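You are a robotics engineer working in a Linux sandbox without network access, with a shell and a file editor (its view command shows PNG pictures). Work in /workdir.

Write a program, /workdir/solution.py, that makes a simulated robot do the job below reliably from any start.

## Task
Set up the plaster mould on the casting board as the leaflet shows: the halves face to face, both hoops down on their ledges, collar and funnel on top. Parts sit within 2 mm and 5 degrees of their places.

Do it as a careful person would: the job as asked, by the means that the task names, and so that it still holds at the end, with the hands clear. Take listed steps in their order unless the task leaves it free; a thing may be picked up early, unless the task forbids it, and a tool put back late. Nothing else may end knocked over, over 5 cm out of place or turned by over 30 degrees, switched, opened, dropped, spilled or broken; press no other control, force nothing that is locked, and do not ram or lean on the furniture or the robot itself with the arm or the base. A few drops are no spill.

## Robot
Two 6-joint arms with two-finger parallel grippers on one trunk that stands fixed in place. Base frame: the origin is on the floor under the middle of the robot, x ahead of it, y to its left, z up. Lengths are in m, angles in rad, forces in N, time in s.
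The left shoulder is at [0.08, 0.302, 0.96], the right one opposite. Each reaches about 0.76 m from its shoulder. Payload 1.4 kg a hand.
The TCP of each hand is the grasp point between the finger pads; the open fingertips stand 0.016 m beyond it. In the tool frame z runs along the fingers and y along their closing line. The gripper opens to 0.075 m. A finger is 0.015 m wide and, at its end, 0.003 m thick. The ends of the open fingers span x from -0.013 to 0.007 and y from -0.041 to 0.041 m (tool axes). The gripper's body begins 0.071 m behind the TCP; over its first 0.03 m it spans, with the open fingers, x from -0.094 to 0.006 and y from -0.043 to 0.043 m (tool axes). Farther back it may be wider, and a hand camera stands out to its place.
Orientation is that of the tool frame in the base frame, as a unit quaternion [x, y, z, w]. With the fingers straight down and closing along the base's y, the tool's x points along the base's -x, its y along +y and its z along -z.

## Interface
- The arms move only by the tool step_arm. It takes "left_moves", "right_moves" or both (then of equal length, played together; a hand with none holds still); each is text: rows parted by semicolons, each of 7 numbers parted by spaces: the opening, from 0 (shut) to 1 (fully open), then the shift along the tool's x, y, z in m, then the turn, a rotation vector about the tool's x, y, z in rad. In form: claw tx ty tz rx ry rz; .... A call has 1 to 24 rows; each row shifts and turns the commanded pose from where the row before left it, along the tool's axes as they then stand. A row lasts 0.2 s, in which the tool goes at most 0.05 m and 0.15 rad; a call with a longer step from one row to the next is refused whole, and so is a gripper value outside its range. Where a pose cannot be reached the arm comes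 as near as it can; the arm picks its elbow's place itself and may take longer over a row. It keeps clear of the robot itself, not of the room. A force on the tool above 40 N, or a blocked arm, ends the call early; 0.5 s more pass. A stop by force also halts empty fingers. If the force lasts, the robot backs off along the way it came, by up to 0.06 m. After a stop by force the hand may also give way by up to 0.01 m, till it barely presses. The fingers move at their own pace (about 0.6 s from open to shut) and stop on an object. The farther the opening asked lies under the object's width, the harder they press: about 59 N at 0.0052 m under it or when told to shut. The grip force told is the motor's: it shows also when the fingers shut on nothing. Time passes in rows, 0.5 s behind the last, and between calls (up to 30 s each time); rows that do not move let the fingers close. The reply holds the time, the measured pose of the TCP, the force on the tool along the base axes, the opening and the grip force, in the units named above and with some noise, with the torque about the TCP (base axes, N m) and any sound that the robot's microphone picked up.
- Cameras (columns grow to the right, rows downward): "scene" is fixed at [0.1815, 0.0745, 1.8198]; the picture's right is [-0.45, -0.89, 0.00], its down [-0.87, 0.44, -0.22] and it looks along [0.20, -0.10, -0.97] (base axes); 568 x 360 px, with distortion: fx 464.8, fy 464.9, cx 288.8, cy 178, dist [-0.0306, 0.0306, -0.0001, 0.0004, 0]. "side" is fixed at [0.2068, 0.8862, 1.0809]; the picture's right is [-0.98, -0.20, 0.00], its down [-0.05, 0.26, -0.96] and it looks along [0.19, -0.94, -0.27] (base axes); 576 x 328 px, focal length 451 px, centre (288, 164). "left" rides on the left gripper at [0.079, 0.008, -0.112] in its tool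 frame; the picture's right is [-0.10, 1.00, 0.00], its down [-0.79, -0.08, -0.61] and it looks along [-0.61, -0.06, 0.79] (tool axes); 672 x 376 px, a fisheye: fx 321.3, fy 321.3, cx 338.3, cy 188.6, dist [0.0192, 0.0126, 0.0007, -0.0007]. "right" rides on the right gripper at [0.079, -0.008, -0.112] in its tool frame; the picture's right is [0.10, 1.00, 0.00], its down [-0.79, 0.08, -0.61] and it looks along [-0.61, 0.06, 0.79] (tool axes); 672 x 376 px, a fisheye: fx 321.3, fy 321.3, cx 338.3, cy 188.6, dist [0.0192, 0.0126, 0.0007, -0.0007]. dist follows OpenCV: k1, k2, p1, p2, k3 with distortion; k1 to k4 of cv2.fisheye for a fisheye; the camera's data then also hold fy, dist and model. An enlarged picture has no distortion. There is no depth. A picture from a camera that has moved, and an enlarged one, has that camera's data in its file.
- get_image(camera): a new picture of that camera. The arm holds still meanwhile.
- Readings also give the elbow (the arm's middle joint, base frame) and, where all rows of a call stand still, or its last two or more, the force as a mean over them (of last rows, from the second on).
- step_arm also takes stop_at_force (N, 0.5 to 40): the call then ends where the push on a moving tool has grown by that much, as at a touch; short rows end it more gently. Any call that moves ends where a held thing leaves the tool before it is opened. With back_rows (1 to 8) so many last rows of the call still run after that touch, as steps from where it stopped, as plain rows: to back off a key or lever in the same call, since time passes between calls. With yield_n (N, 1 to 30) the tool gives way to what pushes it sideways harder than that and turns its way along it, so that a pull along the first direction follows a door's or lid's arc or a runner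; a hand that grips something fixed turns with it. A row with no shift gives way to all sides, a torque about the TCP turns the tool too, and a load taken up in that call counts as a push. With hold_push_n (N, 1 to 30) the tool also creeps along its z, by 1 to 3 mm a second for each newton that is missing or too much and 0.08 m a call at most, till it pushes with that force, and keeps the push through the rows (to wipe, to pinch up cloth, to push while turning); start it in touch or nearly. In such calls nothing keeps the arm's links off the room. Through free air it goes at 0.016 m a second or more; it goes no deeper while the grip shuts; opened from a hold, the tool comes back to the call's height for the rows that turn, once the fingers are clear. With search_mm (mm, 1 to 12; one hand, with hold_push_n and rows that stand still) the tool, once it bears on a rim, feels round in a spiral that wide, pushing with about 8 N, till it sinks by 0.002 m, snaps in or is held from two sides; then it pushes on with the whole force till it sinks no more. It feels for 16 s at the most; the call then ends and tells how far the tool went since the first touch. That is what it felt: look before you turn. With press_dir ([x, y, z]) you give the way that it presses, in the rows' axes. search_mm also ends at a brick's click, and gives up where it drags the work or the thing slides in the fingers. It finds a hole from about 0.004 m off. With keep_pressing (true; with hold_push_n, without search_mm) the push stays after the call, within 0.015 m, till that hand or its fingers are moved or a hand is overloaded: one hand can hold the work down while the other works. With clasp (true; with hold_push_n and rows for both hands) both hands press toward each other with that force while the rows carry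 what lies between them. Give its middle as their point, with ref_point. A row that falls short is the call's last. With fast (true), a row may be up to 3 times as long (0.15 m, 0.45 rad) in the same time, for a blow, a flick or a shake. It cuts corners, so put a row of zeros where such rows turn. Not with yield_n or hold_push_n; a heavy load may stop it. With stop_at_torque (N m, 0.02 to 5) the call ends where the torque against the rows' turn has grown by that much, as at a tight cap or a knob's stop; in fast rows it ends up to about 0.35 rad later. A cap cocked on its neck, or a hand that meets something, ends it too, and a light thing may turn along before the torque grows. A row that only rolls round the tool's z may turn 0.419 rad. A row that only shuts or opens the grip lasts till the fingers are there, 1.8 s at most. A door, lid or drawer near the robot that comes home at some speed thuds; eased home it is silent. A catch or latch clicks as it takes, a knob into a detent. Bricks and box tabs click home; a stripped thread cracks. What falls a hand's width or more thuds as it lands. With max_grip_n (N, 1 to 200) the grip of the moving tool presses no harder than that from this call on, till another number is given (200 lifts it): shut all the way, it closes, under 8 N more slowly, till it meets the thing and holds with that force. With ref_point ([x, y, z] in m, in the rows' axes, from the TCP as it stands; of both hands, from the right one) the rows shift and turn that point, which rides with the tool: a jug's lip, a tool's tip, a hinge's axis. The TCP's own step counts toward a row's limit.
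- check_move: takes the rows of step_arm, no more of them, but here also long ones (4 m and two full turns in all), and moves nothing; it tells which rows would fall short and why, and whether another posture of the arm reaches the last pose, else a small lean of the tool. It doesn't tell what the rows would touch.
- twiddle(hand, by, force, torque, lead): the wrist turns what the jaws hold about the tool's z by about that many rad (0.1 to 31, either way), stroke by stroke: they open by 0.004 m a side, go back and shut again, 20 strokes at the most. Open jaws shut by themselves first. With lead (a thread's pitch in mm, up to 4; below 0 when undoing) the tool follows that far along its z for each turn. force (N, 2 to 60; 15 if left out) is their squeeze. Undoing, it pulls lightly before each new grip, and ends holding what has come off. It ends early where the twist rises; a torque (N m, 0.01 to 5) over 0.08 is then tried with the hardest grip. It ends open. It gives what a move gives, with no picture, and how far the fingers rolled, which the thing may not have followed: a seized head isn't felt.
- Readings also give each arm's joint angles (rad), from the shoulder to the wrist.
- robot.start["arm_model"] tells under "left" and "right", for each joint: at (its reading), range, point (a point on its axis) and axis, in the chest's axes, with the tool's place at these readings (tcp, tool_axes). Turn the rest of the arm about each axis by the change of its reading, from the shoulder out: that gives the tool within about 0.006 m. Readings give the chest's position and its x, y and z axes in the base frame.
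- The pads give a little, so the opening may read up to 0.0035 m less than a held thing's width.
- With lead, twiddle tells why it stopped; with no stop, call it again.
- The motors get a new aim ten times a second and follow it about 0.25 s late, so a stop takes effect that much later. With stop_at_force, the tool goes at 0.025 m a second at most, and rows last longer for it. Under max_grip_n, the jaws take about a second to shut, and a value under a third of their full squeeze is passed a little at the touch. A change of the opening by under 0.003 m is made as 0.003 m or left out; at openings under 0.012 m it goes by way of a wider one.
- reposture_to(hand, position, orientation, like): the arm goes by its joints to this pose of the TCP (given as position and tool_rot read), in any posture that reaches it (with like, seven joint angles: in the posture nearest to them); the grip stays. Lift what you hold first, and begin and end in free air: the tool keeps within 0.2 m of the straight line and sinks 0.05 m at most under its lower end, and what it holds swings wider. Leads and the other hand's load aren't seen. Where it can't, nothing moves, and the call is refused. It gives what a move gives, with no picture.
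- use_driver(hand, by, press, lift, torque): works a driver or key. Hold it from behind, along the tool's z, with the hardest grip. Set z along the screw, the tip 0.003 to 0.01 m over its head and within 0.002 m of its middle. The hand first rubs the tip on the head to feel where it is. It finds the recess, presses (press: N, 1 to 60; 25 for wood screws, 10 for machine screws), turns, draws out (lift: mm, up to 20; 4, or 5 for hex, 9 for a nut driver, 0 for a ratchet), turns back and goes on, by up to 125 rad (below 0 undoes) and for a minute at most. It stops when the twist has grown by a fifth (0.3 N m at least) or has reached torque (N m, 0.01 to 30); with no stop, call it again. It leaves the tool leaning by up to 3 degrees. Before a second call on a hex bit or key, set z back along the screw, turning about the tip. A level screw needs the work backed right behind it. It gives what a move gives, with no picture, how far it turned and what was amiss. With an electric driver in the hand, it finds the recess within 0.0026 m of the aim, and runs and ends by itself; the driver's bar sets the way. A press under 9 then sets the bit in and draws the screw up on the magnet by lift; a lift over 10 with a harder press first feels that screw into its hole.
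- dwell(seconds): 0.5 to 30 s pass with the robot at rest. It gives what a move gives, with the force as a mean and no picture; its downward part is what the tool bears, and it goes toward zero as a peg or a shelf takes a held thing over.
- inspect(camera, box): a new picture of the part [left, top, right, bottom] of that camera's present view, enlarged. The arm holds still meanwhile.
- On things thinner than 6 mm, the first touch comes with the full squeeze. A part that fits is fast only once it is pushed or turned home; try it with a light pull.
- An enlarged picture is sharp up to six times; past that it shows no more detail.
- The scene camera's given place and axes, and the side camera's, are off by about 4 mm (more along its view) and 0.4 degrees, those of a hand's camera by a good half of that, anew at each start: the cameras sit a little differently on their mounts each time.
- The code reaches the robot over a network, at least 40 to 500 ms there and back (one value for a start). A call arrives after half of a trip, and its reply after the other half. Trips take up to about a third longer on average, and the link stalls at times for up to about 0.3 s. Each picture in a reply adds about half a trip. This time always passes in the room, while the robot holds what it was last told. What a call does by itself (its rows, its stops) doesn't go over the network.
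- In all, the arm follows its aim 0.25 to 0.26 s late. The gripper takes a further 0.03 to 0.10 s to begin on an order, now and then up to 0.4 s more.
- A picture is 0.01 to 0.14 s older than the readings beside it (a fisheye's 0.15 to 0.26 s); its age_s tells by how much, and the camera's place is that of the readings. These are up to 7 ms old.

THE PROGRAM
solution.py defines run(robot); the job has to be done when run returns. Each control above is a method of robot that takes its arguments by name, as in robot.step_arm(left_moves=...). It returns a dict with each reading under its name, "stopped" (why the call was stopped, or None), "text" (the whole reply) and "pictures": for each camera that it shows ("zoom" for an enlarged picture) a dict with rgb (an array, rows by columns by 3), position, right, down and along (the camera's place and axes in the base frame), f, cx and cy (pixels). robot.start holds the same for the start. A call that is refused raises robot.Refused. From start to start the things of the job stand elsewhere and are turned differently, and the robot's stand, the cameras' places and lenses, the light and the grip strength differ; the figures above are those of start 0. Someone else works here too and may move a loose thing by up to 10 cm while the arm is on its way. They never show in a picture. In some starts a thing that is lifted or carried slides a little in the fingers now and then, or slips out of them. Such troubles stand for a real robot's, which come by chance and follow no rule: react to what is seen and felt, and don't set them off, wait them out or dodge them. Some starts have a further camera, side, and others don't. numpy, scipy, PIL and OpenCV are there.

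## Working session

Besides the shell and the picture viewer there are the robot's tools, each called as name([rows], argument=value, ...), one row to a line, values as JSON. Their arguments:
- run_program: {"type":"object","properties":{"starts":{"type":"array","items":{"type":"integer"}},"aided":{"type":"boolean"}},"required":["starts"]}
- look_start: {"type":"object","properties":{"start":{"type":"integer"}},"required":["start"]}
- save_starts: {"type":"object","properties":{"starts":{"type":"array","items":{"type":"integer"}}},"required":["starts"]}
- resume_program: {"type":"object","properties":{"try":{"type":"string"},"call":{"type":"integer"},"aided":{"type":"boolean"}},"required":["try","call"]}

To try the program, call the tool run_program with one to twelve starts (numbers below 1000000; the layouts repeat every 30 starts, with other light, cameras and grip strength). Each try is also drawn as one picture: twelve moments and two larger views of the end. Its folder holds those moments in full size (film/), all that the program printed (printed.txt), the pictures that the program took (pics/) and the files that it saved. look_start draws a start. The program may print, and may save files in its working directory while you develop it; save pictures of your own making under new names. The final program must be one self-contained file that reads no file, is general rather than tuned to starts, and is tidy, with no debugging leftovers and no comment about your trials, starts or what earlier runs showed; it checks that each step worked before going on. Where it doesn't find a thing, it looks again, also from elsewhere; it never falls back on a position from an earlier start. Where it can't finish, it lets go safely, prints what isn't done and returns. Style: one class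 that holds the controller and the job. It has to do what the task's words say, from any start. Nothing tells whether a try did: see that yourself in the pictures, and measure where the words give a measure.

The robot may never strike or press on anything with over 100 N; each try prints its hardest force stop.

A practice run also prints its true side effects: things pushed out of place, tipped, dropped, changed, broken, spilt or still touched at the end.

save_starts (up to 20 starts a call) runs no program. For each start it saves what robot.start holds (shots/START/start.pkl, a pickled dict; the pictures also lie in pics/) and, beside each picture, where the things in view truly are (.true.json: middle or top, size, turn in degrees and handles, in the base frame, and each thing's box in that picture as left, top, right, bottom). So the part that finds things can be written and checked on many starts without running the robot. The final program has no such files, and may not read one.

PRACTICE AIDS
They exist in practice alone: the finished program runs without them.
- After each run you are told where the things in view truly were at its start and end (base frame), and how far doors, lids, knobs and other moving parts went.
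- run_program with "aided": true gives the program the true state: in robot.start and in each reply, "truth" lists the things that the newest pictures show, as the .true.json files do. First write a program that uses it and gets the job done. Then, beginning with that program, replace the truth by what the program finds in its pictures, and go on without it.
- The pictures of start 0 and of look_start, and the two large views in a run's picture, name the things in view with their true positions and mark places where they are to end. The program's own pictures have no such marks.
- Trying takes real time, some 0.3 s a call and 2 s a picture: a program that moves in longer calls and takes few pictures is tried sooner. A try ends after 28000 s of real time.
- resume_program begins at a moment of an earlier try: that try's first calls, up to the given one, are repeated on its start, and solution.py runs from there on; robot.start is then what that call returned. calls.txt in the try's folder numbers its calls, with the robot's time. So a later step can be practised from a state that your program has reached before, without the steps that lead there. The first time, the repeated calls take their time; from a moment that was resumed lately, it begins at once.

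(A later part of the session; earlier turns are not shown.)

run_program(starts=[271,322,288,251,254,255,257,259,260,261,264,307])

```text
start 271: the program ran to its end; ended at 606 s after 399 calls; force stops 0; side effects: none; picture: runs/069_start271/film.png
truly, at the start (base frame, m): casting board middle [0.475, 0.056, 0.763], turned -44.0 degrees; plaster mould foot middle [0.217, 0.155, 0.763], turned 121.0 degrees; plaster mould half middle [0.34, 0.026, 0.793], turned 122.0 degrees; plaster mould half middle [0.631, 0.071, 0.793], turned -151.0 degrees; blue mould hoop middle [0.354, 0.161, 0.757], turned -37.0 degrees; red mould hoop middle [0.45, 0.232, 0.757], turned 27.0 degrees; plaster mould collar middle [0.576, -0.155, 0.76], turned 70.0 degrees; yellow funnel middle [0.456, -0.08, 0.781], turned -37.0 degrees; funnel holder middle [0.456, -0.08, 0.76], turned -37.0 degrees; plaster mould leaflet middle [0.668, 0.285, 0.883], turned -42.0 degrees
truly, at the end (base frame, m): casting board middle [0.475, 0.056, 0.763], turned -44.0 degrees; plaster mould foot middle [0.475, 0.056, 0.783], turned 136.0 degrees; plaster mould half middle [0.458, 0.073, 0.833], turned 136.0 degrees; plaster mould half middle [0.492, 0.04, 0.833], turned -44.0 degrees; blue mould hoop middle [0.475, 0.057, 0.815], turned -44.0 degrees; red mould hoop middle [0.475, 0.057, 0.849], turned -44.0 degrees; plaster mould collar middle [0.475, 0.056, 0.88], turned 136.0 degrees; yellow funnel middle [0.475, 0.056, 0.9], turned -29.0 degrees; brass thumb nut middle [0.179, 0.556, 0.757], turned 135.0 degrees; brass thumb nut middle [0.221, 0.599, 0.757], turned 135.0 degrees; short frame rail middle [0.111, 0.667, 0.757], turned -135.0 degrees; short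 frame rail middle [0.066, 0.712, 0.757], turned 45.0 degrees; unfired bud vase middle [0.488, 0.686, 0.788], turned -45.0 degrees; long frame rail middle [0.151, 0.815, 0.757], turned 135.0 degrees
The mould is set up.

start 322: the program ran to its end; ended at 657 s after 429 calls; force stops 0; side effects: none; picture: runs/069_start322/film.png
truly, at the start (base frame, m): casting board middle [0.651, 0.073, 0.763], turned 5.0 degrees; plaster mould foot middle [0.475, 0.128, 0.763], turned -176.0 degrees; plaster mould half middle [0.464, 0.041, 0.793], turned -155.0 degrees; plaster mould half middle [0.623, -0.109, 0.793], turned -64.0 degrees; blue mould hoop middle [0.494, 0.296, 0.757], turned 156.0 degrees; red mould hoop middle [0.691, 0.268, 0.757], turned -142.0 degrees; plaster mould collar middle [0.524, -0.161, 0.76], turned 21.0 degrees; yellow funnel middle [0.484, -0.064, 0.781], turned -75.0 degrees; funnel holder middle [0.484, -0.064, 0.76], turned -75.0 degrees
truly, at the end (base frame, m): casting board middle [0.651, 0.073, 0.763], turned 4.0 degrees; plaster mould foot middle [0.651, 0.073, 0.783], turned -176.0 degrees; plaster mould half middle [0.627, 0.071, 0.833], turned -176.0 degrees; plaster mould half middle [0.675, 0.075, 0.833], turned 4.0 degrees; blue mould hoop middle [0.651, 0.073, 0.815], turned -176.0 degrees; red mould hoop middle [0.651, 0.074, 0.849], turned -176.0 degrees; plaster mould collar middle [0.651, 0.074, 0.88], turned 4.0 degrees; yellow funnel middle [0.65, 0.074, 0.9], turned -67.0 degrees
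Trouble: the collar isn't where it was.
The mould is set up.

start 288: the program ran to its end; ended at 775 s after 412 calls; force stops 0; side effects: none; picture: runs/069_start288/film.png
truly, at the start (base frame, m): casting board middle [0.606, 0.14, 0.763], turned -70.0 degrees; plaster mould foot middle [0.517, 0.457, 0.763], turned -73.0 degrees; plaster mould half middle [0.468, 0.094, 0.793], turned -179.0 degrees; plaster mould half middle [0.566, -0.004, 0.793], turned -19.0 degrees; blue mould hoop middle [0.583, 0.331, 0.757], turned -93.0 degrees; red mould hoop middle [0.425, 0.239, 0.757], turned 99.0 degrees; plaster mould collar middle [0.476, -0.127, 0.76], turned 131.0 degrees; yellow funnel middle [0.418, 0.001, 0.781], turned -64.0 degrees; funnel holder middle [0.418, 0.001, 0.76], turned -64.0 degrees
truly, at the end (base frame, m): casting board middle [0.606, 0.14, 0.763], turned -70.0 degrees; plaster mould foot middle [0.606, 0.14, 0.783], turned 110.0 degrees; plaster mould half middle [0.598, 0.163, 0.833], turned 110.0 degrees; plaster mould half middle [0.614, 0.117, 0.833], turned -70.0 degrees; blue mould hoop middle [0.606, 0.14, 0.815], turned 110.0 degrees; red mould hoop middle [0.605, 0.14, 0.849], turned 110.0 degrees; plaster mould collar middle [0.605, 0.14, 0.88], turned 110.0 degrees; yellow funnel middle [0.605, 0.14, 0.9], turned -69.0 degrees
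Trouble: the left arm can't reach the foot.
Trouble: the left arm can't reach that far.
The mould is set up.

start 251: the program ran to its end; ended at 450 s after 324 calls; force stops 0; side effects: none; picture: runs/069_start251/film.png
truly, at the start (base frame, m): casting board middle [0.427, -0.021, 0.763], turned -89.0 degrees; plaster mould foot middle [0.298, 0.027, 0.763], turned -7.0 degrees; plaster mould half middle [0.542, -0.046, 0.793], turned -1.0 degrees; plaster mould half middle [0.429, -0.2, 0.793], turned -51.0 degrees; blue mould hoop middle [0.394, 0.139, 0.757], turned 146.0 degrees; red mould hoop middle [0.519, 0.123, 0.757], turned -135.0 degrees; plaster mould collar middle [0.313, -0.253, 0.76], turned -24.0 degrees; yellow funnel middle [0.331, -0.162, 0.781], turned -104.0 degrees; funnel holder middle [0.331, -0.162, 0.76], turned -104.0 degrees; plaster mould leaflet middle [0.693, -0.096, 0.883], turned -89.0 degrees
truly, at the end (base frame, m): casting board middle [0.427, -0.021, 0.763], turned -89.0 degrees; plaster mould foot middle [0.427, -0.02, 0.783], turned 91.0 degrees; plaster mould half middle [0.426, 0.003, 0.833], turned 92.0 degrees; plaster mould half middle [0.428, -0.045, 0.833], turned -89.0 degrees; blue mould hoop middle [0.427, -0.02, 0.815], turned 91.0 degrees; red mould hoop middle [0.427, -0.02, 0.849], turned 92.0 degrees; plaster mould collar middle [0.427, -0.021, 0.88], turned 91.0 degrees; yellow funnel middle [0.426, -0.021, 0.9], turned -13.0 degrees
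Trouble: the half isn't where it was.
The mould is set up.

start 254: the program ran to its end; ended at 447 s after 301 calls; force stops 0; side effects: none; picture: runs/069_start254/film.png
truly, at the start (base frame, m): casting board middle [0.453, 0.025, 0.763], turned 29.0 degrees; plaster mould foot middle [0.375, 0.206, 0.763], turned -37.0 degrees; plaster mould half middle [0.476, -0.14, 0.793], turned 36.0 degrees; plaster mould half middle [0.576, -0.248, 0.793], turned 135.0 degrees; blue mould hoop middle [0.294, 0.037, 0.757], turned -107.0 degrees; red mould hoop middle [0.516, 0.199, 0.757], turned -121.0 degrees; plaster mould collar middle [0.398, -0.202, 0.76], turned 91.0 degrees; yellow funnel middle [0.301, -0.205, 0.781], turned -92.0 degrees; funnel holder middle [0.301, -0.205, 0.76], turned -92.0 degrees
truly, at the end (base frame, m): casting board middle [0.453, 0.025, 0.763], turned 29.0 degrees; plaster mould foot middle [0.454, 0.025, 0.783], turned 29.0 degrees; plaster mould half middle [0.474, 0.037, 0.833], turned 29.0 degrees; plaster mould half middle [0.432, 0.014, 0.833], turned -151.0 degrees; blue mould hoop middle [0.453, 0.025, 0.815], turned -151.0 degrees; red mould hoop middle [0.453, 0.025, 0.849], turned -151.0 degrees; plaster mould collar middle [0.453, 0.025, 0.88], turned 29.0 degrees; yellow funnel middle [0.453, 0.025, 0.9], turned 22.0 degrees; funnel holder middle [0.299, -0.205, 0.76], turned -92.0 degrees
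Trouble: the half isn't where it was.
The mould is set up.

start 255: the program ran to its end; ended at 437 s after 313 calls; force stops 0; side effects: none; picture: runs/069_start255/film.png
truly, at the start (base frame, m): casting board middle [0.469, -0.075, 0.763], turned -159.0 degrees; plaster mould foot middle [0.337, 0.194, 0.763], turned 75.0 degrees; plaster mould half middle [0.381, -0.32, 0.793], turned -84.0 degrees; plaster mould half middle [0.319, 0.038, 0.793], turned -156.0 degrees; blue mould hoop middle [0.522, 0.079, 0.757], turned -128.0 degrees; red mould hoop middle [0.474, 0.227, 0.757], turned -57.0 degrees; plaster mould collar middle [0.474, -0.213, 0.76], turned 152.0 degrees; yellow funnel middle [0.321, -0.151, 0.781], turned -54.0 degrees; funnel holder middle [0.321, -0.151, 0.76], turned -54.0 degrees; plaster mould leaflet middle [0.702, 0.039, 0.883], turned -89.0 degrees
truly, at the end (base frame, m): casting board middle [0.469, -0.075, 0.763], turned -159.0 degrees; plaster mould foot middle [0.468, -0.076, 0.783], turned -159.0 degrees; plaster mould half middle [0.491, -0.067, 0.833], turned 21.0 degrees; plaster mould half middle [0.446, -0.084, 0.833], turned -159.0 degrees; blue mould hoop middle [0.468, -0.075, 0.815], turned -159.0 degrees; red mould hoop middle [0.468, -0.076, 0.849], turned 21.0 degrees; plaster mould collar middle [0.468, -0.076, 0.88], turned -160.0 degrees; yellow funnel middle [0.468, -0.076, 0.9], turned 37.0 degrees
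The mould is set up.

start 257: the program ran to its end; ended at 503 s after 301 calls; force stops 0; side effects: none; picture: runs/069_start257/film.png
truly, at the start (base frame, m): casting board middle [0.375, 0.049, 0.763], turned -109.0 degrees; plaster mould foot middle [0.277, 0.257, 0.763], turned -97.0 degrees; plaster mould half middle [0.482, -0.091, 0.793], turned -167.0 degrees; plaster mould half middle [0.381, -0.172, 0.793], turned -80.0 degrees; blue mould hoop middle [0.367, 0.23, 0.757], turned -86.0 degrees; red mould hoop middle [0.482, 0.314, 0.757], turned -164.0 degrees; plaster mould collar middle [0.25, -0.009, 0.76], turned -87.0 degrees; yellow funnel middle [0.277, -0.12, 0.781], turned -78.0 degrees; funnel holder middle [0.277, -0.12, 0.76], turned -78.0 degrees; plaster mould leaflet middle [0.704, 0.062, 0.883], turned -75.0 degrees
truly, at the end (base frame, m): casting board middle [0.375, 0.049, 0.763], turned -109.0 degrees; plaster mould foot middle [0.375, 0.048, 0.783], turned 72.0 degrees; plaster mould half middle [0.383, 0.071, 0.833], turned 71.0 degrees; plaster mould half middle [0.368, 0.025, 0.833], turned -108.0 degrees; blue mould hoop middle [0.375, 0.049, 0.815], turned -108.0 degrees; red mould hoop middle [0.375, 0.048, 0.849], turned 72.0 degrees; plaster mould collar middle [0.375, 0.048, 0.88], turned -108.0 degrees; yellow funnel middle [0.375, 0.048, 0.9], turned -45.0 degrees; brass thumb nut middle [0.52, 0.567, 0.757], turned 90.0 degrees
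The mould is set up.

start 259: the program ran to its end; ended at 523 s after 343 calls; force stops 0; side effects: none; picture: runs/069_start259/film.png
truly, at the start (base frame, m): casting board middle [0.383, 0.034, 0.763], turned -180.0 degrees; plaster mould foot middle [0.302, 0.183, 0.763], turned 150.0 degrees; plaster mould half middle [0.642, -0.262, 0.793], turned 55.0 degrees; plaster mould half middle [0.553, -0.179, 0.793], turned -167.0 degrees; blue mould hoop middle [0.445, 0.233, 0.757], turned 168.0 degrees; red mould hoop middle [0.571, 0.175, 0.757], turned 61.0 degrees; plaster mould collar middle [0.429, -0.212, 0.76], turned -104.0 degrees; yellow funnel middle [0.322, -0.133, 0.781], turned -106.0 degrees; funnel holder middle [0.322, -0.133, 0.76], turned -106.0 degrees
truly, at the end (base frame, m): casting board middle [0.383, 0.034, 0.763], turned -180.0 degrees; plaster mould foot middle [0.383, 0.033, 0.783], turned -180.0 degrees; plaster mould half middle [0.407, 0.034, 0.833], turned 0.0 degrees; plaster mould half middle [0.359, 0.034, 0.833], turned 180.0 degrees; blue mould hoop middle [0.383, 0.034, 0.815], turned -180.0 degrees; red mould hoop middle [0.383, 0.034, 0.849], turned 0.0 degrees; plaster mould collar middle [0.383, 0.034, 0.88], turned 180.0 degrees; yellow funnel middle [0.383, 0.034, 0.9], turned -91.0 degrees
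Trouble: the right arm stopped short: stopped in row 6 (right hand): the held thing left the tool; the commanded pose is now the measured one.
The mould is set up.

start 260: the program ran to its end; ended at 485 s after 314 calls; force stops 0; side effects: none; picture: runs/069_start260/film.png
truly, at the start (base frame, m): casting board middle [0.466, 0.125, 0.763], turned -93.0 degrees; plaster mould foot middle [0.324, 0.368, 0.763], turned 89.0 degrees; plaster mould half middle [0.404, -0.13, 0.793], turned -88.0 degrees; plaster mould half middle [0.435, -0.01, 0.793], turned -139.0 degrees; blue mould hoop middle [0.552, 0.312, 0.757], turned 45.0 degrees; red mould hoop middle [0.338, 0.187, 0.757], turned -118.0 degrees; plaster mould collar middle [0.559, -0.03, 0.76], turned -153.0 degrees; yellow funnel middle [0.299, -0.013, 0.781], turned -101.0 degrees; funnel holder middle [0.299, -0.013, 0.76], turned -101.0 degrees; plaster mould leaflet middle [0.74, 0.09, 0.883], turned -87.0 degrees
truly, at the end (base frame, m): casting board middle [0.466, 0.125, 0.763], turned -93.0 degrees; plaster mould foot middle [0.466, 0.125, 0.783], turned 87.0 degrees; plaster mould half middle [0.467, 0.149, 0.833], turned 87.0 degrees; plaster mould half middle [0.464, 0.101, 0.833], turned -93.0 degrees; blue mould hoop middle [0.466, 0.125, 0.815], turned -94.0 degrees; red mould hoop middle [0.466, 0.125, 0.849], turned 87.0 degrees; plaster mould collar middle [0.466, 0.125, 0.88], turned -93.0 degrees; yellow funnel middle [0.466, 0.125, 0.9], turned -8.0 degrees
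Trouble: the left arm stopped short: stopped in row 12 (left hand): the held thing left the tool; the commanded pose is now the measured one.
The mould is set up.

start 261: the program ran to its end; ended at 558 s after 353 calls; force stops 0; side effects: none; picture: runs/069_start261/film.png
truly, at the start (base frame, m): casting board middle [0.494, 0.065, 0.763], turned -80.0 degrees; plaster mould foot middle [0.339, 0.32, 0.763], turned 70.0 degrees; plaster mould half middle [0.533, -0.172, 0.793], turned -38.0 degrees; plaster mould half middle [0.353, 0.056, 0.793], turned -125.0 degrees; blue mould hoop middle [0.494, 0.366, 0.757], turned 99.0 degrees; red mould hoop middle [0.528, 0.246, 0.757], turned -81.0 degrees; plaster mould collar middle [0.447, -0.083, 0.76], turned 78.0 degrees; yellow funnel middle [0.357, -0.088, 0.781], turned -110.0 degrees; funnel holder middle [0.357, -0.088, 0.76], turned -110.0 degrees; plaster mould leaflet middle [0.758, 0.183, 0.883], turned -101.0 degrees
truly, at the end (base frame, m): casting board middle [0.494, 0.065, 0.763], turned -80.0 degrees; plaster mould foot middle [0.494, 0.065, 0.783], turned -80.0 degrees; plaster mould half middle [0.49, 0.089, 0.833], turned 99.0 degrees; plaster mould half middle [0.498, 0.041, 0.833], turned -80.0 degrees; blue mould hoop middle [0.494, 0.065, 0.815], turned 99.0 degrees; red mould hoop middle [0.494, 0.065, 0.849], turned -81.0 degrees; plaster mould collar middle [0.494, 0.065, 0.88], turned 99.0 degrees; yellow funnel middle [0.493, 0.065, 0.9], turned -87.0 degrees
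The mould is set up.

start 264: the program ran to its end; ended at 436 s after 327 calls; force stops 0; side effects: none; picture: runs/069_start264/film.png
truly, at the start (base frame, m): casting board middle [0.474, -0.043, 0.763], turned -163.0 degrees; plaster mould foot middle [0.395, 0.113, 0.763], turned -117.0 degrees; plaster mould half middle [0.313, -0.048, 0.793], turned -140.0 degrees; plaster mould half middle [0.504, -0.269, 0.793], turned 77.0 degrees; blue mould hoop middle [0.298, 0.157, 0.757], turned -90.0 degrees; red mould hoop middle [0.43, 0.27, 0.757], turned 117.0 degrees; plaster mould collar middle [0.417, -0.275, 0.76], turned 105.0 degrees; yellow funnel middle [0.308, -0.198, 0.781], turned -112.0 degrees; funnel holder middle [0.308, -0.198, 0.76], turned -112.0 degrees
truly, at the end (base frame, m): casting board middle [0.474, -0.043, 0.763], turned -163.0 degrees; plaster mould foot middle [0.474, -0.043, 0.783], turned -163.0 degrees; plaster mould half middle [0.451, -0.05, 0.833], turned -163.0 degrees; plaster mould half middle [0.497, -0.036, 0.833], turned 17.0 degrees; blue mould hoop middle [0.473, -0.043, 0.815], turned -163.0 degrees; red mould hoop middle [0.473, -0.044, 0.849], turned -163.0 degrees; plaster mould collar middle [0.473, -0.043, 0.88], turned -163.0 degrees; yellow funnel middle [0.473, -0.044, 0.9], turned 161.0 degrees
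The mould is set up.

start 307: the program ran to its end; ended at 567 s after 336 calls; force stops 0; side effects: none; picture: runs/069_start307/film.png
truly, at the start (base frame, m): casting board middle [0.463, 0.023, 0.763], turned 17.0 degrees; plaster mould foot middle [0.523, 0.316, 0.763], turned 4.0 degrees; plaster mould half middle [0.66, -0.099, 0.793], turned 113.0 degrees; plaster mould half middle [0.396, -0.192, 0.793], turned 130.0 degrees; blue mould hoop middle [0.445, 0.176, 0.757], turned 128.0 degrees; red mould hoop middle [0.562, 0.176, 0.757], turned 113.0 degrees; plaster mould collar middle [0.54, -0.163, 0.76], turned 123.0 degrees; yellow funnel middle [0.433, -0.108, 0.781], turned -86.0 degrees; funnel holder middle [0.433, -0.108, 0.76], turned -86.0 degrees
truly, at the end (base frame, m): casting board middle [0.463, 0.023, 0.763], turned 17.0 degrees; plaster mould foot middle [0.463, 0.023, 0.783], turned 16.0 degrees; plaster mould half middle [0.487, 0.03, 0.833], turned 16.0 degrees; plaster mould half middle [0.44, 0.016, 0.833], turned -164.0 degrees; blue mould hoop middle [0.463, 0.023, 0.815], turned -163.0 degrees; red mould hoop middle [0.463, 0.023, 0.849], turned -164.0 degrees; plaster mould collar middle [0.463, 0.023, 0.88], turned -164.0 degrees; yellow funnel middle [0.463, 0.023, 0.9], turned -145.0 degrees
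The mould is set up.
```

View /workdir/runs/069_start259/film.png

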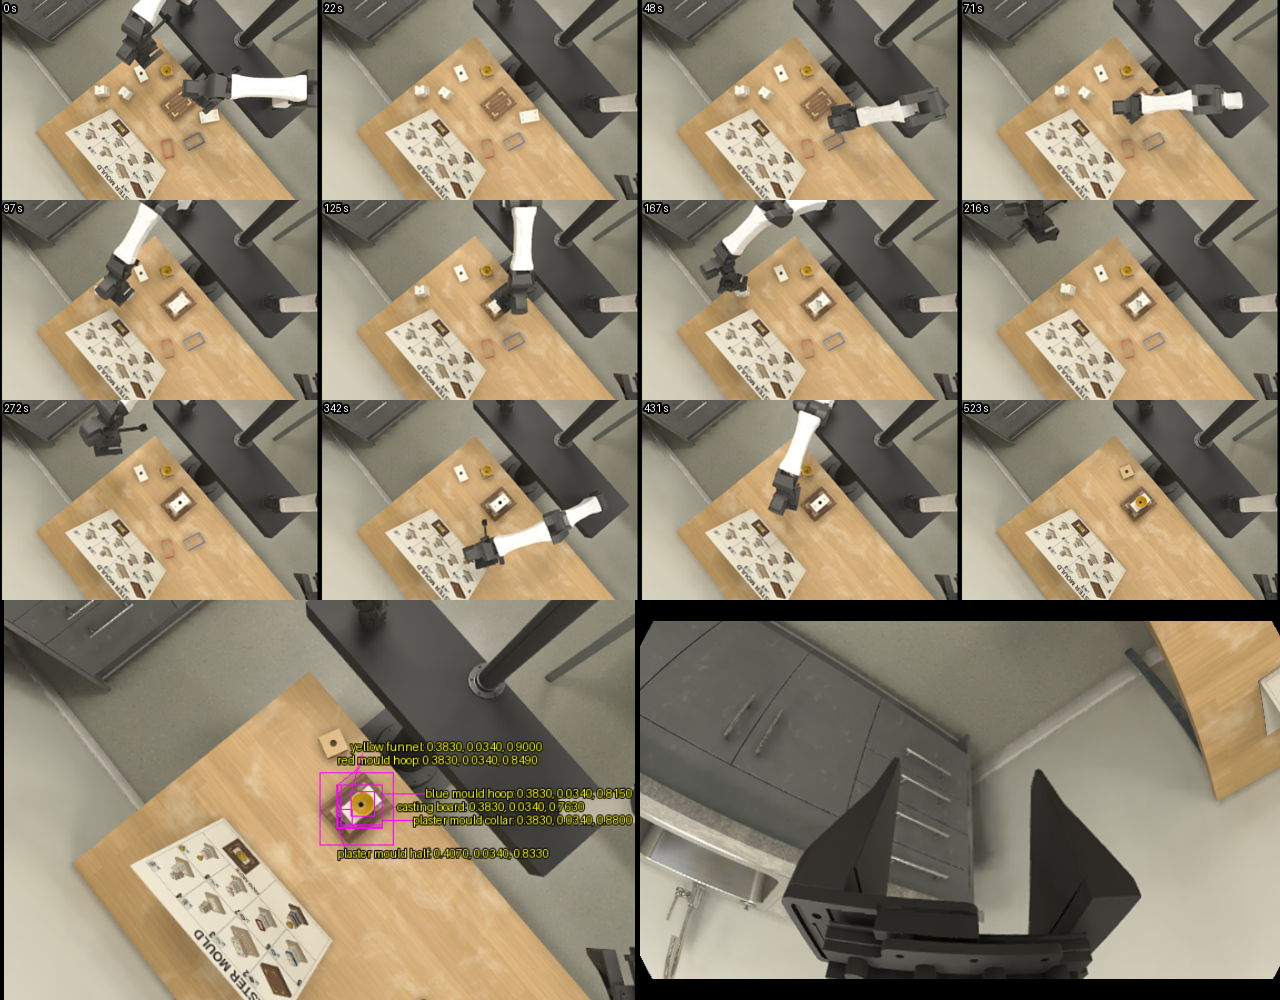

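View /workdir/runs/069_start260/film.png

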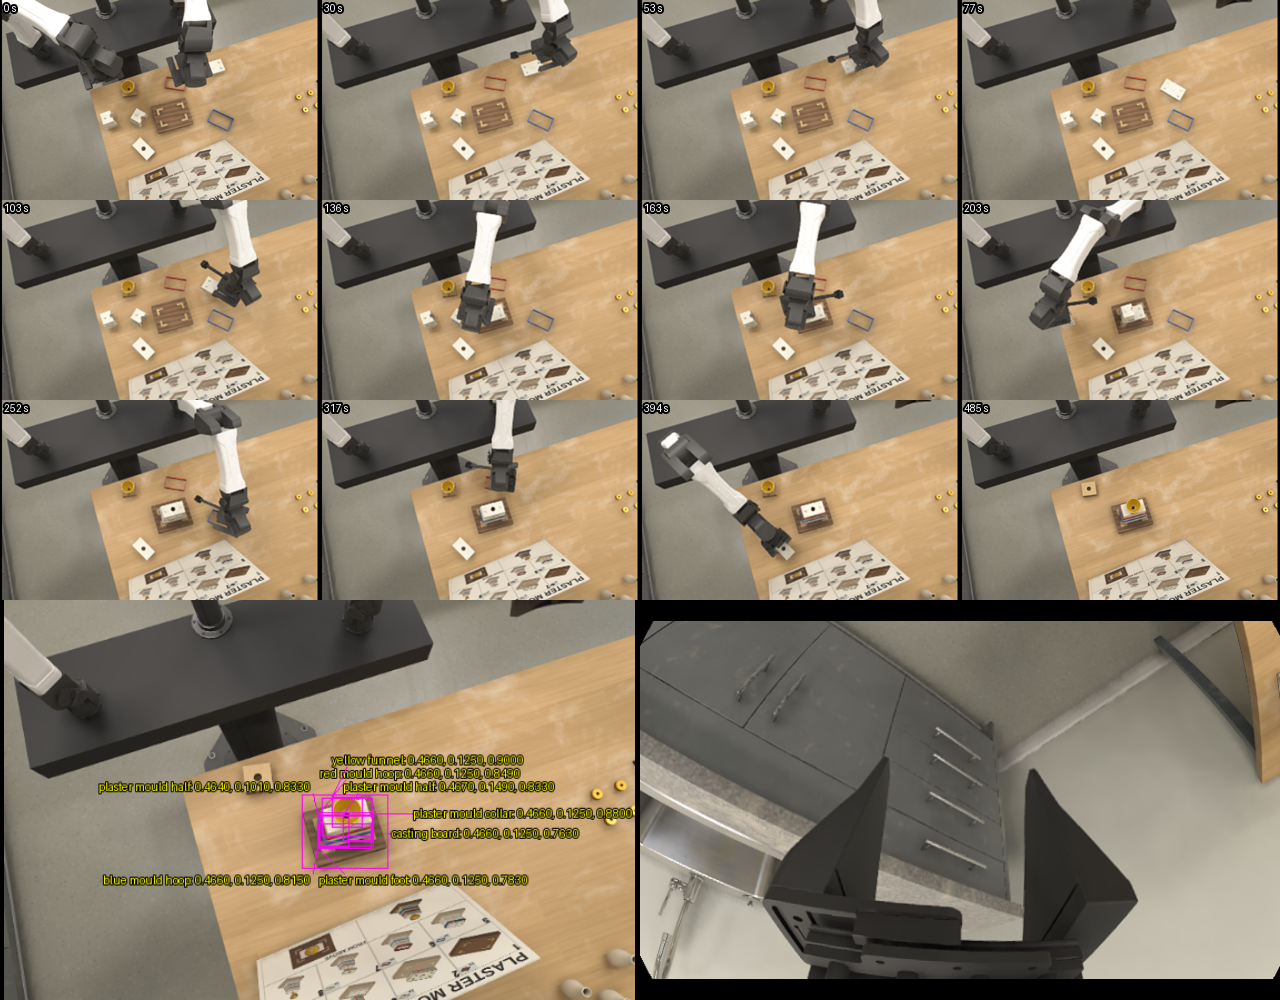

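```bash
cd /workdir; cat sm.sh; ls runs/069_start259; head -c 1200 runs/069_start259/calls.txt; echo; for d in runs/068_* runs/069_*; do echo "$d: $(grep -c -i 'stopped' $d/calls.txt) $(tr '\n' '|' < $d/printed.txt | cut -c1-200)"; done
```

```text
#!/bin/bash
# summary of troubles for runs matching a prefix
for r in runs/$1*; do [ -f $r/log.txt ] && { s=$(grep -h "TROUBLE" $r/log.txt | sed 's/.*TROUBLE //' | cut -c1-60 | sort | uniq -c | sed 's/^ *//' | tr '\n' ';'); echo "$r $(tail -1 $r/printed.txt) $s"; }; done
calls.txt
film
film.png
pics
printed.txt
solution.py
1 5.5 s step_arm
2 9.9 s step_arm
3 10.0 s inspect
4 10.8 s inspect
5 12.8 s inspect
6 13.5 s inspect
7 14.3 s inspect
8 16.1 s inspect
9 17.3 s inspect
10 19.4 s inspect
11 22.1 s inspect
12 30.4 s step_arm
13 31.5 s dwell
14 31.6 s inspect
15 33.7 s step_arm
16 34.8 s dwell
17 35.0 s inspect
18 37.0 s step_arm
19 38.2 s dwell
20 38.3 s inspect
21 40.3 s step_arm
22 41.5 s dwell
23 41.6 s inspect
24 43.1 s step_arm
25 44.4 s step_arm
26 45.6 s step_arm
27 47.1 s step_arm
28 48.3 s dwell
29 48.4 s inspect
30 51.1 s step_arm
31 53.4 s step_arm
32 54.5 s dwell
33 54.7 s inspect
34 60.4 s step_arm
35 61.5 s dwell
36 61.8 s inspect
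37 63.3 s step_arm
38 64.6 s step_arm
39 65.8 s step_arm
40 67.1 s step_arm
41 68.2 s dwell
42 68.4 s inspect
43 69.9 s step_arm
44 71.2 s step_arm
45 72.3 s dwell
46 72.4 s inspect
47 74.1 s step_arm
48 76.0 s step_arm
49 77.2 s dwell
50 77.3 s inspect
51 84.2 s step_arm
52 87.6 s step_arm
53 90.9 s step_arm
54 93.9 s step_arm
55 95.0 s dwell
56 95.2 s inspect
57 97.1 s step_arm
58 98.2 s dwell
59 98.4 s inspect
60 102.2 s step_arm
61 103.3 s dwell
62 103.5 s inspect
63 105.4 s step_arm
64 106.6 s dwell
65 106.8 s inspect
66 108.3 s step_arm
67 109.5 s step
runs/068_start277: 0 Trouble: the blue isn't where it was.|The mould is set up.|
runs/069_start251: 0 Trouble: the half isn't where it was.|The mould is set up.|
runs/069_start254: 0 Trouble: the half isn't where it was.|The mould is set up.|
runs/069_start255: 0 The mould is set up.|
runs/069_start257: 0 The mould is set up.|
runs/069_start259: 0 Trouble: the right arm stopped short: stopped in row 6 (right hand): the held thing left the tool; the commanded pose is now the measured one.|The mould is set up.|
runs/069_start260: 0 Trouble: the left arm stopped short: stopped in row 12 (left hand): the held thing left the tool; the commanded pose is now the measured one.|The mould is set up.|
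runs/069_start261: 0 The mould is set up.|
runs/069_start264: 0 The mould is set up.|
runs/069_start271: 0 The mould is set up.|
runs/069_start288: 0 Trouble: the left arm can't reach the foot.|Trouble: the left arm can't reach that far.|The mould is set up.|
runs/069_start307: 0 The mould is set up.|
runs/069_start322: 0 Trouble: the collar isn't where it was.|The mould is set up.|
```

run_program(starts=[265,266,267,268,269,270,272,273,274,275,276,278])

```text
start 265: the program ran to its end; ended at 477 s after 336 calls; force stops 0; side effects: none; picture: runs/070_start265/film.png
truly, at the start (base frame, m): casting board middle [0.36, -0.059, 0.763], turned -138.0 degrees; plaster mould foot middle [0.544, 0.127, 0.763], turned 54.0 degrees; plaster mould half middle [0.558, -0.236, 0.793], turned -178.0 degrees; plaster mould half middle [0.455, -0.207, 0.793], turned 118.0 degrees; blue mould hoop middle [0.346, 0.134, 0.757], turned -113.0 degrees; red mould hoop middle [0.525, -0.029, 0.757], turned 12.0 degrees; plaster mould collar middle [0.317, -0.319, 0.76], turned -39.0 degrees; yellow funnel middle [0.365, -0.222, 0.781], turned -77.0 degrees; funnel holder middle [0.365, -0.222, 0.76], turned -77.0 degrees
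truly, at the end (base frame, m): casting board middle [0.36, -0.059, 0.763], turned -138.0 degrees; plaster mould foot middle [0.36, -0.059, 0.783], turned -138.0 degrees; plaster mould half middle [0.342, -0.075, 0.833], turned -138.0 degrees; plaster mould half middle [0.378, -0.043, 0.833], turned 42.0 degrees; blue mould hoop middle [0.36, -0.059, 0.815], turned -138.0 degrees; red mould hoop middle [0.36, -0.059, 0.849], turned 42.0 degrees; plaster mould collar middle [0.36, -0.059, 0.88], turned 42.0 degrees; yellow funnel middle [0.359, -0.059, 0.9], turned -147.0 degrees; funnel holder middle [0.364, -0.222, 0.76], turned -77.0 degrees
The mould is set up.

start 266: the program ran to its end; ended at 579 s after 355 calls; force stops 0; side effects: none; picture: runs/070_start266/film.png
truly, at the start (base frame, m): casting board middle [0.534, 0.084, 0.763], turned 6.0 degrees; plaster mould foot middle [0.365, 0.23, 0.763], turned 23.0 degrees; plaster mould half middle [0.564, -0.076, 0.793], turned 99.0 degrees; plaster mould half middle [0.353, 0.043, 0.793], turned 69.0 degrees; blue mould hoop middle [0.566, 0.243, 0.757], turned -99.0 degrees; red mould hoop middle [0.587, 0.361, 0.757], turned 98.0 degrees; plaster mould collar middle [0.43, -0.177, 0.76], turned 179.0 degrees; yellow funnel middle [0.352, -0.05, 0.781], turned -77.0 degrees; funnel holder middle [0.352, -0.05, 0.76], turned -77.0 degrees
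truly, at the end (base frame, m): casting board middle [0.534, 0.084, 0.763], turned 6.0 degrees; plaster mould foot middle [0.534, 0.084, 0.783], turned 6.0 degrees; plaster mould half middle [0.558, 0.086, 0.833], turned 6.0 degrees; plaster mould half middle [0.51, 0.082, 0.833], turned -174.0 degrees; blue mould hoop middle [0.534, 0.084, 0.815], turned 6.0 degrees; red mould hoop middle [0.534, 0.084, 0.849], turned 6.0 degrees; plaster mould collar middle [0.534, 0.084, 0.88], turned -174.0 degrees; yellow funnel middle [0.534, 0.084, 0.9], turned -82.0 degrees
The mould is set up.

start 267: the program ran to its end; ended at 590 s after 367 calls; force stops 0; side effects: none; picture: runs/070_start267/film.png
truly, at the start (base frame, m): casting board middle [0.434, -0.004, 0.763], turned 5.0 degrees; plaster mould foot middle [0.322, 0.275, 0.763], turned -13.0 degrees; plaster mould half middle [0.4, -0.231, 0.793], turned -60.0 degrees; plaster mould half middle [0.577, -0.276, 0.793], turned 3.0 degrees; blue mould hoop middle [0.273, 0.154, 0.757], turned -83.0 degrees; red mould hoop middle [0.461, 0.178, 0.757], turned 71.0 degrees; plaster mould collar middle [0.266, 0.02, 0.76], turned 57.0 degrees; yellow funnel middle [0.252, -0.183, 0.781], turned -89.0 degrees; funnel holder middle [0.252, -0.183, 0.76], turned -89.0 degrees
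truly, at the end (base frame, m): casting board middle [0.434, -0.004, 0.763], turned 4.0 degrees; plaster mould foot middle [0.434, -0.005, 0.783], turned 5.0 degrees; plaster mould half middle [0.458, -0.003, 0.833], turned 5.0 degrees; plaster mould half middle [0.41, -0.006, 0.833], turned -175.0 degrees; blue mould hoop middle [0.433, -0.005, 0.815], turned -176.0 degrees; red mould hoop middle [0.433, -0.005, 0.849], turned 4.0 degrees; plaster mould collar middle [0.433, -0.004, 0.88], turned 5.0 degrees; yellow funnel middle [0.433, -0.004, 0.9], turned -41.0 degrees; brass thumb nut middle [0.52, 0.517, 0.757], turned 90.0 degrees
Trouble: the half caught on its way down.
The mould is set up.

start 268: the program ran to its end; ended at 512 s after 376 calls; force stops 0; side effects: none; picture: runs/070_start268/film.png
truly, at the start (base frame, m): casting board middle [0.521, -0.079, 0.763], turned -86.0 degrees; plaster mould foot middle [0.418, 0.087, 0.763], turned 97.0 degrees; plaster mould half middle [0.422, -0.323, 0.793], turned 53.0 degrees; plaster mould half middle [0.626, -0.24, 0.793], turned -3.0 degrees; blue mould hoop middle [0.548, 0.186, 0.757], turned 19.0 degrees; red mould hoop middle [0.592, 0.089, 0.757], turned -165.0 degrees; plaster mould collar middle [0.539, -0.269, 0.76], turned -88.0 degrees; yellow funnel middle [0.404, -0.192, 0.781], turned -82.0 degrees; funnel holder middle [0.404, -0.192, 0.76], turned -82.0 degrees
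truly, at the end (base frame, m): casting board middle [0.521, -0.079, 0.763], turned -86.0 degrees; plaster mould foot middle [0.52, -0.078, 0.783], turned 93.0 degrees; plaster mould half middle [0.519, -0.054, 0.833], turned 94.0 degrees; plaster mould half middle [0.522, -0.102, 0.833], turned -86.0 degrees; blue mould hoop middle [0.52, -0.079, 0.815], turned -86.0 degrees; red mould hoop middle [0.52, -0.079, 0.849], turned 94.0 degrees; plaster mould collar middle [0.52, -0.078, 0.88], turned -86.0 degrees; yellow funnel middle [0.519, -0.079, 0.9], turned -178.0 degrees
Trouble: the funnel caught on its way down.
The mould is set up.

start 269: the program ran to its end; ended at 615 s after 353 calls; force stops 0; side effects: none; picture: runs/070_start269/film.png
truly, at the start (base frame, m): casting board middle [0.389, 0.044, 0.763], turned -124.0 degrees; plaster mould foot middle [0.439, 0.336, 0.763], turned 113.0 degrees; plaster mould half middle [0.516, -0.11, 0.793], turned -91.0 degrees; plaster mould half middle [0.491, -0.208, 0.793], turned 97.0 degrees; blue mould hoop middle [0.466, 0.216, 0.757], turned -91.0 degrees; red mould hoop middle [0.552, 0.096, 0.757], turned -93.0 degrees; plaster mould collar middle [0.387, -0.207, 0.76], turned 145.0 degrees; yellow funnel middle [0.41, -0.11, 0.781], turned -106.0 degrees; funnel holder middle [0.41, -0.11, 0.76], turned -106.0 degrees
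truly, at the end (base frame, m): casting board middle [0.389, 0.044, 0.763], turned -124.0 degrees; plaster mould foot middle [0.389, 0.044, 0.783], turned 57.0 degrees; plaster mould half middle [0.402, 0.065, 0.833], turned 57.0 degrees; plaster mould half middle [0.375, 0.025, 0.833], turned -123.0 degrees; blue mould hoop middle [0.388, 0.045, 0.815], turned 57.0 degrees; red mould hoop middle [0.389, 0.045, 0.849], turned -123.0 degrees; plaster mould collar middle [0.388, 0.044, 0.88], turned -123.0 degrees; yellow funnel middle [0.389, 0.044, 0.9], turned -37.0 degrees
Trouble: the half caught on its way down.
The mould is set up.

start 270: the program ran to its end; ended at 1304 s after 564 calls; force stops 0; side effects: none; picture: runs/070_start270/film.png
truly, at the start (base frame, m): casting board middle [0.44, 0.13, 0.763], turned -90.0 degrees; plaster mould foot middle [0.302, 0.095, 0.763], turned -19.0 degrees; plaster mould half middle [0.555, 0.213, 0.793], turned 57.0 degrees; plaster mould half middle [0.556, -0.019, 0.793], turned -53.0 degrees; blue mould hoop middle [0.308, 0.292, 0.757], turned -67.0 degrees; red mould hoop middle [0.565, 0.351, 0.757], turned -82.0 degrees; plaster mould collar middle [0.427, -0.03, 0.76], turned 154.0 degrees; yellow funnel middle [0.299, -0.016, 0.781], turned -105.0 degrees; funnel holder middle [0.299, -0.016, 0.76], turned -105.0 degrees
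truly, at the end (base frame, m): casting board middle [0.439, 0.127, 0.763], turned -89.0 degrees; plaster mould foot middle [0.439, 0.126, 0.783], turned -89.0 degrees; plaster mould half middle [0.438, 0.151, 0.833], turned 90.0 degrees; plaster mould half middle [0.444, 0.008, 0.784], turned -115.0 degrees; blue mould hoop middle [0.308, 0.292, 0.757], turned -67.0 degrees; red mould hoop middle [0.565, 0.351, 0.757], turned -82.0 degrees; plaster mould collar middle [0.426, -0.032, 0.76], turned 155.0 degrees; yellow funnel middle [0.299, -0.016, 0.781], turned -105.0 degrees
Trouble: the half isn't where it was.
Trouble: the half caught on its way down.
Trouble: the board isn't where it was.
Trouble: the board isn't where it was.
Trouble: the half isn't where it was.
Trouble: the half doesn't show on the mould.
Trouble: the half doesn't show on the mould.
Trouble: the half can't be found.
Trouble: the half isn't where it was.
Trouble: the half doesn't show on the mould.
Trouble: the half can't be found.
Trouble: the half isn't where it was.
Trouble: the half doesn't show on the mould.
Trouble: the half can't be found.
Trouble: the half doesn't show on the mould.
Trouble: the half can't be found.
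Trouble: no arm can bring the half to its seat.
Trouble: the half isn't where it was.
Trouble: the half doesn't show on the mould.
Trouble: the half can't be found.
Not set up: half, blue, red, collar, funnel.

start 272: the program ran to its end; ended at 566 s after 344 calls; force stops 0; side effects: none; picture: runs/070_start272/film.png
truly, at the start (base frame, m): casting board middle [0.487, 0.174, 0.763], turned -89.0 degrees; plaster mould foot middle [0.356, 0.103, 0.763], turned -129.0 degrees; plaster mould half middle [0.546, 0.025, 0.793], turned -33.0 degrees; plaster mould half middle [0.516, -0.09, 0.793], turned -62.0 degrees; blue mould hoop middle [0.531, 0.403, 0.757], turned 11.0 degrees; red mould hoop middle [0.605, 0.184, 0.757], turned -92.0 degrees; plaster mould collar middle [0.389, -0.118, 0.76], turned -74.0 degrees; yellow funnel middle [0.363, -0.016, 0.781], turned -96.0 degrees; funnel holder middle [0.363, -0.016, 0.76], turned -96.0 degrees
truly, at the end (base frame, m): casting board middle [0.487, 0.174, 0.763], turned -89.0 degrees; plaster mould foot middle [0.487, 0.174, 0.783], turned 91.0 degrees; plaster mould half middle [0.488, 0.15, 0.833], turned -89.0 degrees; plaster mould half middle [0.486, 0.198, 0.833], turned 91.0 degrees; blue mould hoop middle [0.487, 0.174, 0.815], turned -89.0 degrees; red mould hoop middle [0.487, 0.174, 0.849], turned -89.0 degrees; plaster mould collar middle [0.487, 0.174, 0.88], turned -89.0 degrees; yellow funnel middle [0.487, 0.174, 0.9], turned -67.0 degrees
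The mould is set up.

start 273: the program ran to its end; ended at 617 s after 358 calls; force stops 0; side effects: none; picture: runs/070_start273/film.png
truly, at the start (base frame, m): casting board middle [0.482, -0.064, 0.763], turned 15.0 degrees; plaster mould foot middle [0.351, 0.171, 0.763], turned 41.0 degrees; plaster mould half middle [0.547, -0.2, 0.793], turned 84.0 degrees; plaster mould half middle [0.626, -0.259, 0.793], turned 19.0 degrees; blue mould hoop middle [0.483, 0.135, 0.757], turned -67.0 degrees; red mould hoop middle [0.605, 0.105, 0.757], turned -157.0 degrees; plaster mould collar middle [0.454, -0.209, 0.76], turned -122.0 degrees; yellow funnel middle [0.349, -0.228, 0.781], turned -99.0 degrees; funnel holder middle [0.349, -0.228, 0.76], turned -99.0 degrees; brass thumb nut middle [0.62, 0.467, 0.757], turned 90.0 degrees
truly, at the end (base frame, m): casting board middle [0.482, -0.064, 0.763], turned 15.0 degrees; plaster mould foot middle [0.482, -0.064, 0.783], turned 15.0 degrees; plaster mould half middle [0.505, -0.058, 0.833], turned 15.0 degrees; plaster mould half middle [0.459, -0.07, 0.833], turned -165.0 degrees; blue mould hoop middle [0.482, -0.064, 0.815], turned 15.0 degrees; red mould hoop middle [0.481, -0.064, 0.849], turned -165.0 degrees; plaster mould collar middle [0.482, -0.064, 0.88], turned -165.0 degrees; yellow funnel middle [0.482, -0.065, 0.9], turned -169.0 degrees; funnel holder middle [0.349, -0.228, 0.76], turned -99.0 degrees
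The mould is set up.

start 274: the program ran to its end; ended at 568 s after 382 calls; force stops 0; side effects: none; picture: runs/070_start274/film.png
truly, at the start (base frame, m): casting board middle [0.548, 0.007, 0.763], turned -167.0 degrees; plaster mould foot middle [0.362, 0.182, 0.763], turned -137.0 degrees; plaster mould half middle [0.456, -0.137, 0.793], turned 171.0 degrees; plaster mould half middle [0.588, -0.163, 0.793], turned -37.0 degrees; blue mould hoop middle [0.526, 0.161, 0.757], turned -91.0 degrees; red mould hoop middle [0.587, 0.357, 0.757], turned -169.0 degrees; plaster mould collar middle [0.35, 0.077, 0.76], turned 7.0 degrees; yellow funnel middle [0.398, -0.012, 0.781], turned -104.0 degrees; funnel holder middle [0.398, -0.012, 0.76], turned -104.0 degrees
truly, at the end (base frame, m): casting board middle [0.548, 0.007, 0.763], turned -167.0 degrees; plaster mould foot middle [0.548, 0.006, 0.783], turned -167.0 degrees; plaster mould half middle [0.525, 0.001, 0.833], turned -167.0 degrees; plaster mould half middle [0.571, 0.012, 0.833], turned 13.0 degrees; blue mould hoop middle [0.547, 0.006, 0.815], turned 13.0 degrees; red mould hoop middle [0.547, 0.007, 0.849], turned -167.0 degrees; plaster mould collar middle [0.548, 0.007, 0.88], turned 13.0 degrees; yellow funnel middle [0.547, 0.007, 0.9], turned -48.0 degrees
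Trouble: the right arm stopped short: stopped in row 8 (right hand): the held thing left the tool; the commanded pose is now the measured one.
Trouble: the right arm stopped short: stopped in row 10 (right hand): the held thing left the tool; the commanded pose is now the measured one.
The mould is set up.

start 275: the program ran to its end; ended at 615 s after 406 calls; force stops 0; side effects: none; picture: runs/070_start275/film.png
truly, at the start (base frame, m): casting board middle [0.589, -0.026, 0.763], turned 31.0 degrees; plaster mould foot middle [0.414, 0.038, 0.763], turned -36.0 degrees; plaster mould half middle [0.388, -0.221, 0.793], turned 56.0 degrees; plaster mould half middle [0.687, -0.174, 0.793], turned -93.0 degrees; blue mould hoop middle [0.52, 0.24, 0.757], turned 87.0 degrees; red mould hoop middle [0.635, 0.139, 0.757], turned 117.0 degrees; plaster mould collar middle [0.488, -0.214, 0.76], turned -131.0 degrees; yellow funnel middle [0.442, -0.069, 0.781], turned -79.0 degrees; funnel holder middle [0.442, -0.069, 0.76], turned -79.0 degrees
truly, at the end (base frame, m): casting board middle [0.589, -0.026, 0.763], turned 31.0 degrees; plaster mould foot middle [0.589, -0.026, 0.783], turned 31.0 degrees; plaster mould half middle [0.609, -0.013, 0.833], turned 30.0 degrees; plaster mould half middle [0.568, -0.038, 0.833], turned -150.0 degrees; blue mould hoop middle [0.588, -0.026, 0.815], turned 30.0 degrees; red mould hoop middle [0.589, -0.026, 0.849], turned -150.0 degrees; plaster mould collar middle [0.588, -0.026, 0.88], turned -150.0 degrees; yellow funnel middle [0.588, -0.026, 0.9], turned -134.0 degrees
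Trouble: the half isn't where it was.
The mould is set up.

start 276: the program ran to its end; ended at 544 s after 369 calls; force stops 0; side effects: none; picture: runs/070_start276/film.png
truly, at the start (base frame, m): casting board middle [0.486, 0.052, 0.763], turned -89.0 degrees; plaster mould foot middle [0.641, 0.11, 0.763], turned -93.0 degrees; plaster mould half middle [0.35, 0.044, 0.793], turned -101.0 degrees; plaster mould half middle [0.588, -0.076, 0.793], turned 99.0 degrees; blue mould hoop middle [0.378, 0.2, 0.757], turned -89.0 degrees; red mould hoop middle [0.564, 0.345, 0.757], turned 5.0 degrees; plaster mould collar middle [0.489, -0.156, 0.76], turned 104.0 degrees; yellow funnel middle [0.355, -0.06, 0.781], turned -71.0 degrees; funnel holder middle [0.355, -0.06, 0.76], turned -71.0 degrees
truly, at the end (base frame, m): casting board middle [0.486, 0.052, 0.763], turned -89.0 degrees; plaster mould foot middle [0.487, 0.052, 0.783], turned -89.0 degrees; plaster mould half middle [0.487, 0.028, 0.833], turned -89.0 degrees; plaster mould half middle [0.486, 0.076, 0.833], turned 91.0 degrees; blue mould hoop middle [0.487, 0.052, 0.815], turned -89.0 degrees; red mould hoop middle [0.487, 0.052, 0.849], turned -89.0 degrees; plaster mould collar middle [0.486, 0.052, 0.88], turned 91.0 degrees; yellow funnel middle [0.486, 0.051, 0.9], turned -42.0 degrees
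Trouble: the funnel caught on its way down.
The mould is set up.

start 278: the program ran to its end; ended at 598 s after 412 calls; force stops 0; side effects: none; picture: runs/070_start278/film.png
truly, at the start (base frame, m): casting board middle [0.498, 0.066, 0.763], turned -86.0 degrees; plaster mould foot middle [0.38, 0.277, 0.763], turned -72.0 degrees; plaster mould half middle [0.61, 0.074, 0.793], turned 8.0 degrees; plaster mould half middle [0.535, -0.143, 0.793], turned -158.0 degrees; blue mould hoop middle [0.486, 0.334, 0.757], turned 106.0 degrees; red mould hoop middle [0.6, 0.259, 0.757], turned -90.0 degrees; plaster mould collar middle [0.397, -0.146, 0.76], turned 178.0 degrees; yellow funnel middle [0.375, 0.075, 0.781], turned -56.0 degrees; funnel holder middle [0.375, 0.075, 0.76], turned -56.0 degrees; plaster mould leaflet middle [0.762, 0.096, 0.883], turned -87.0 degrees
truly, at the end (base frame, m): casting board middle [0.498, 0.066, 0.763], turned -86.0 degrees; plaster mould foot middle [0.498, 0.066, 0.783], turned -86.0 degrees; plaster mould half middle [0.5, 0.042, 0.833], turned -86.0 degrees; plaster mould half middle [0.496, 0.09, 0.833], turned 94.0 degrees; blue mould hoop middle [0.498, 0.066, 0.815], turned 94.0 degrees; red mould hoop middle [0.498, 0.066, 0.849], turned 94.0 degrees; plaster mould collar middle [0.498, 0.066, 0.88], turned 94.0 degrees; yellow funnel middle [0.497, 0.066, 0.9], turned 33.0 degrees
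Trouble: the fingers didn't get down round the red.
The mould is set up.
```

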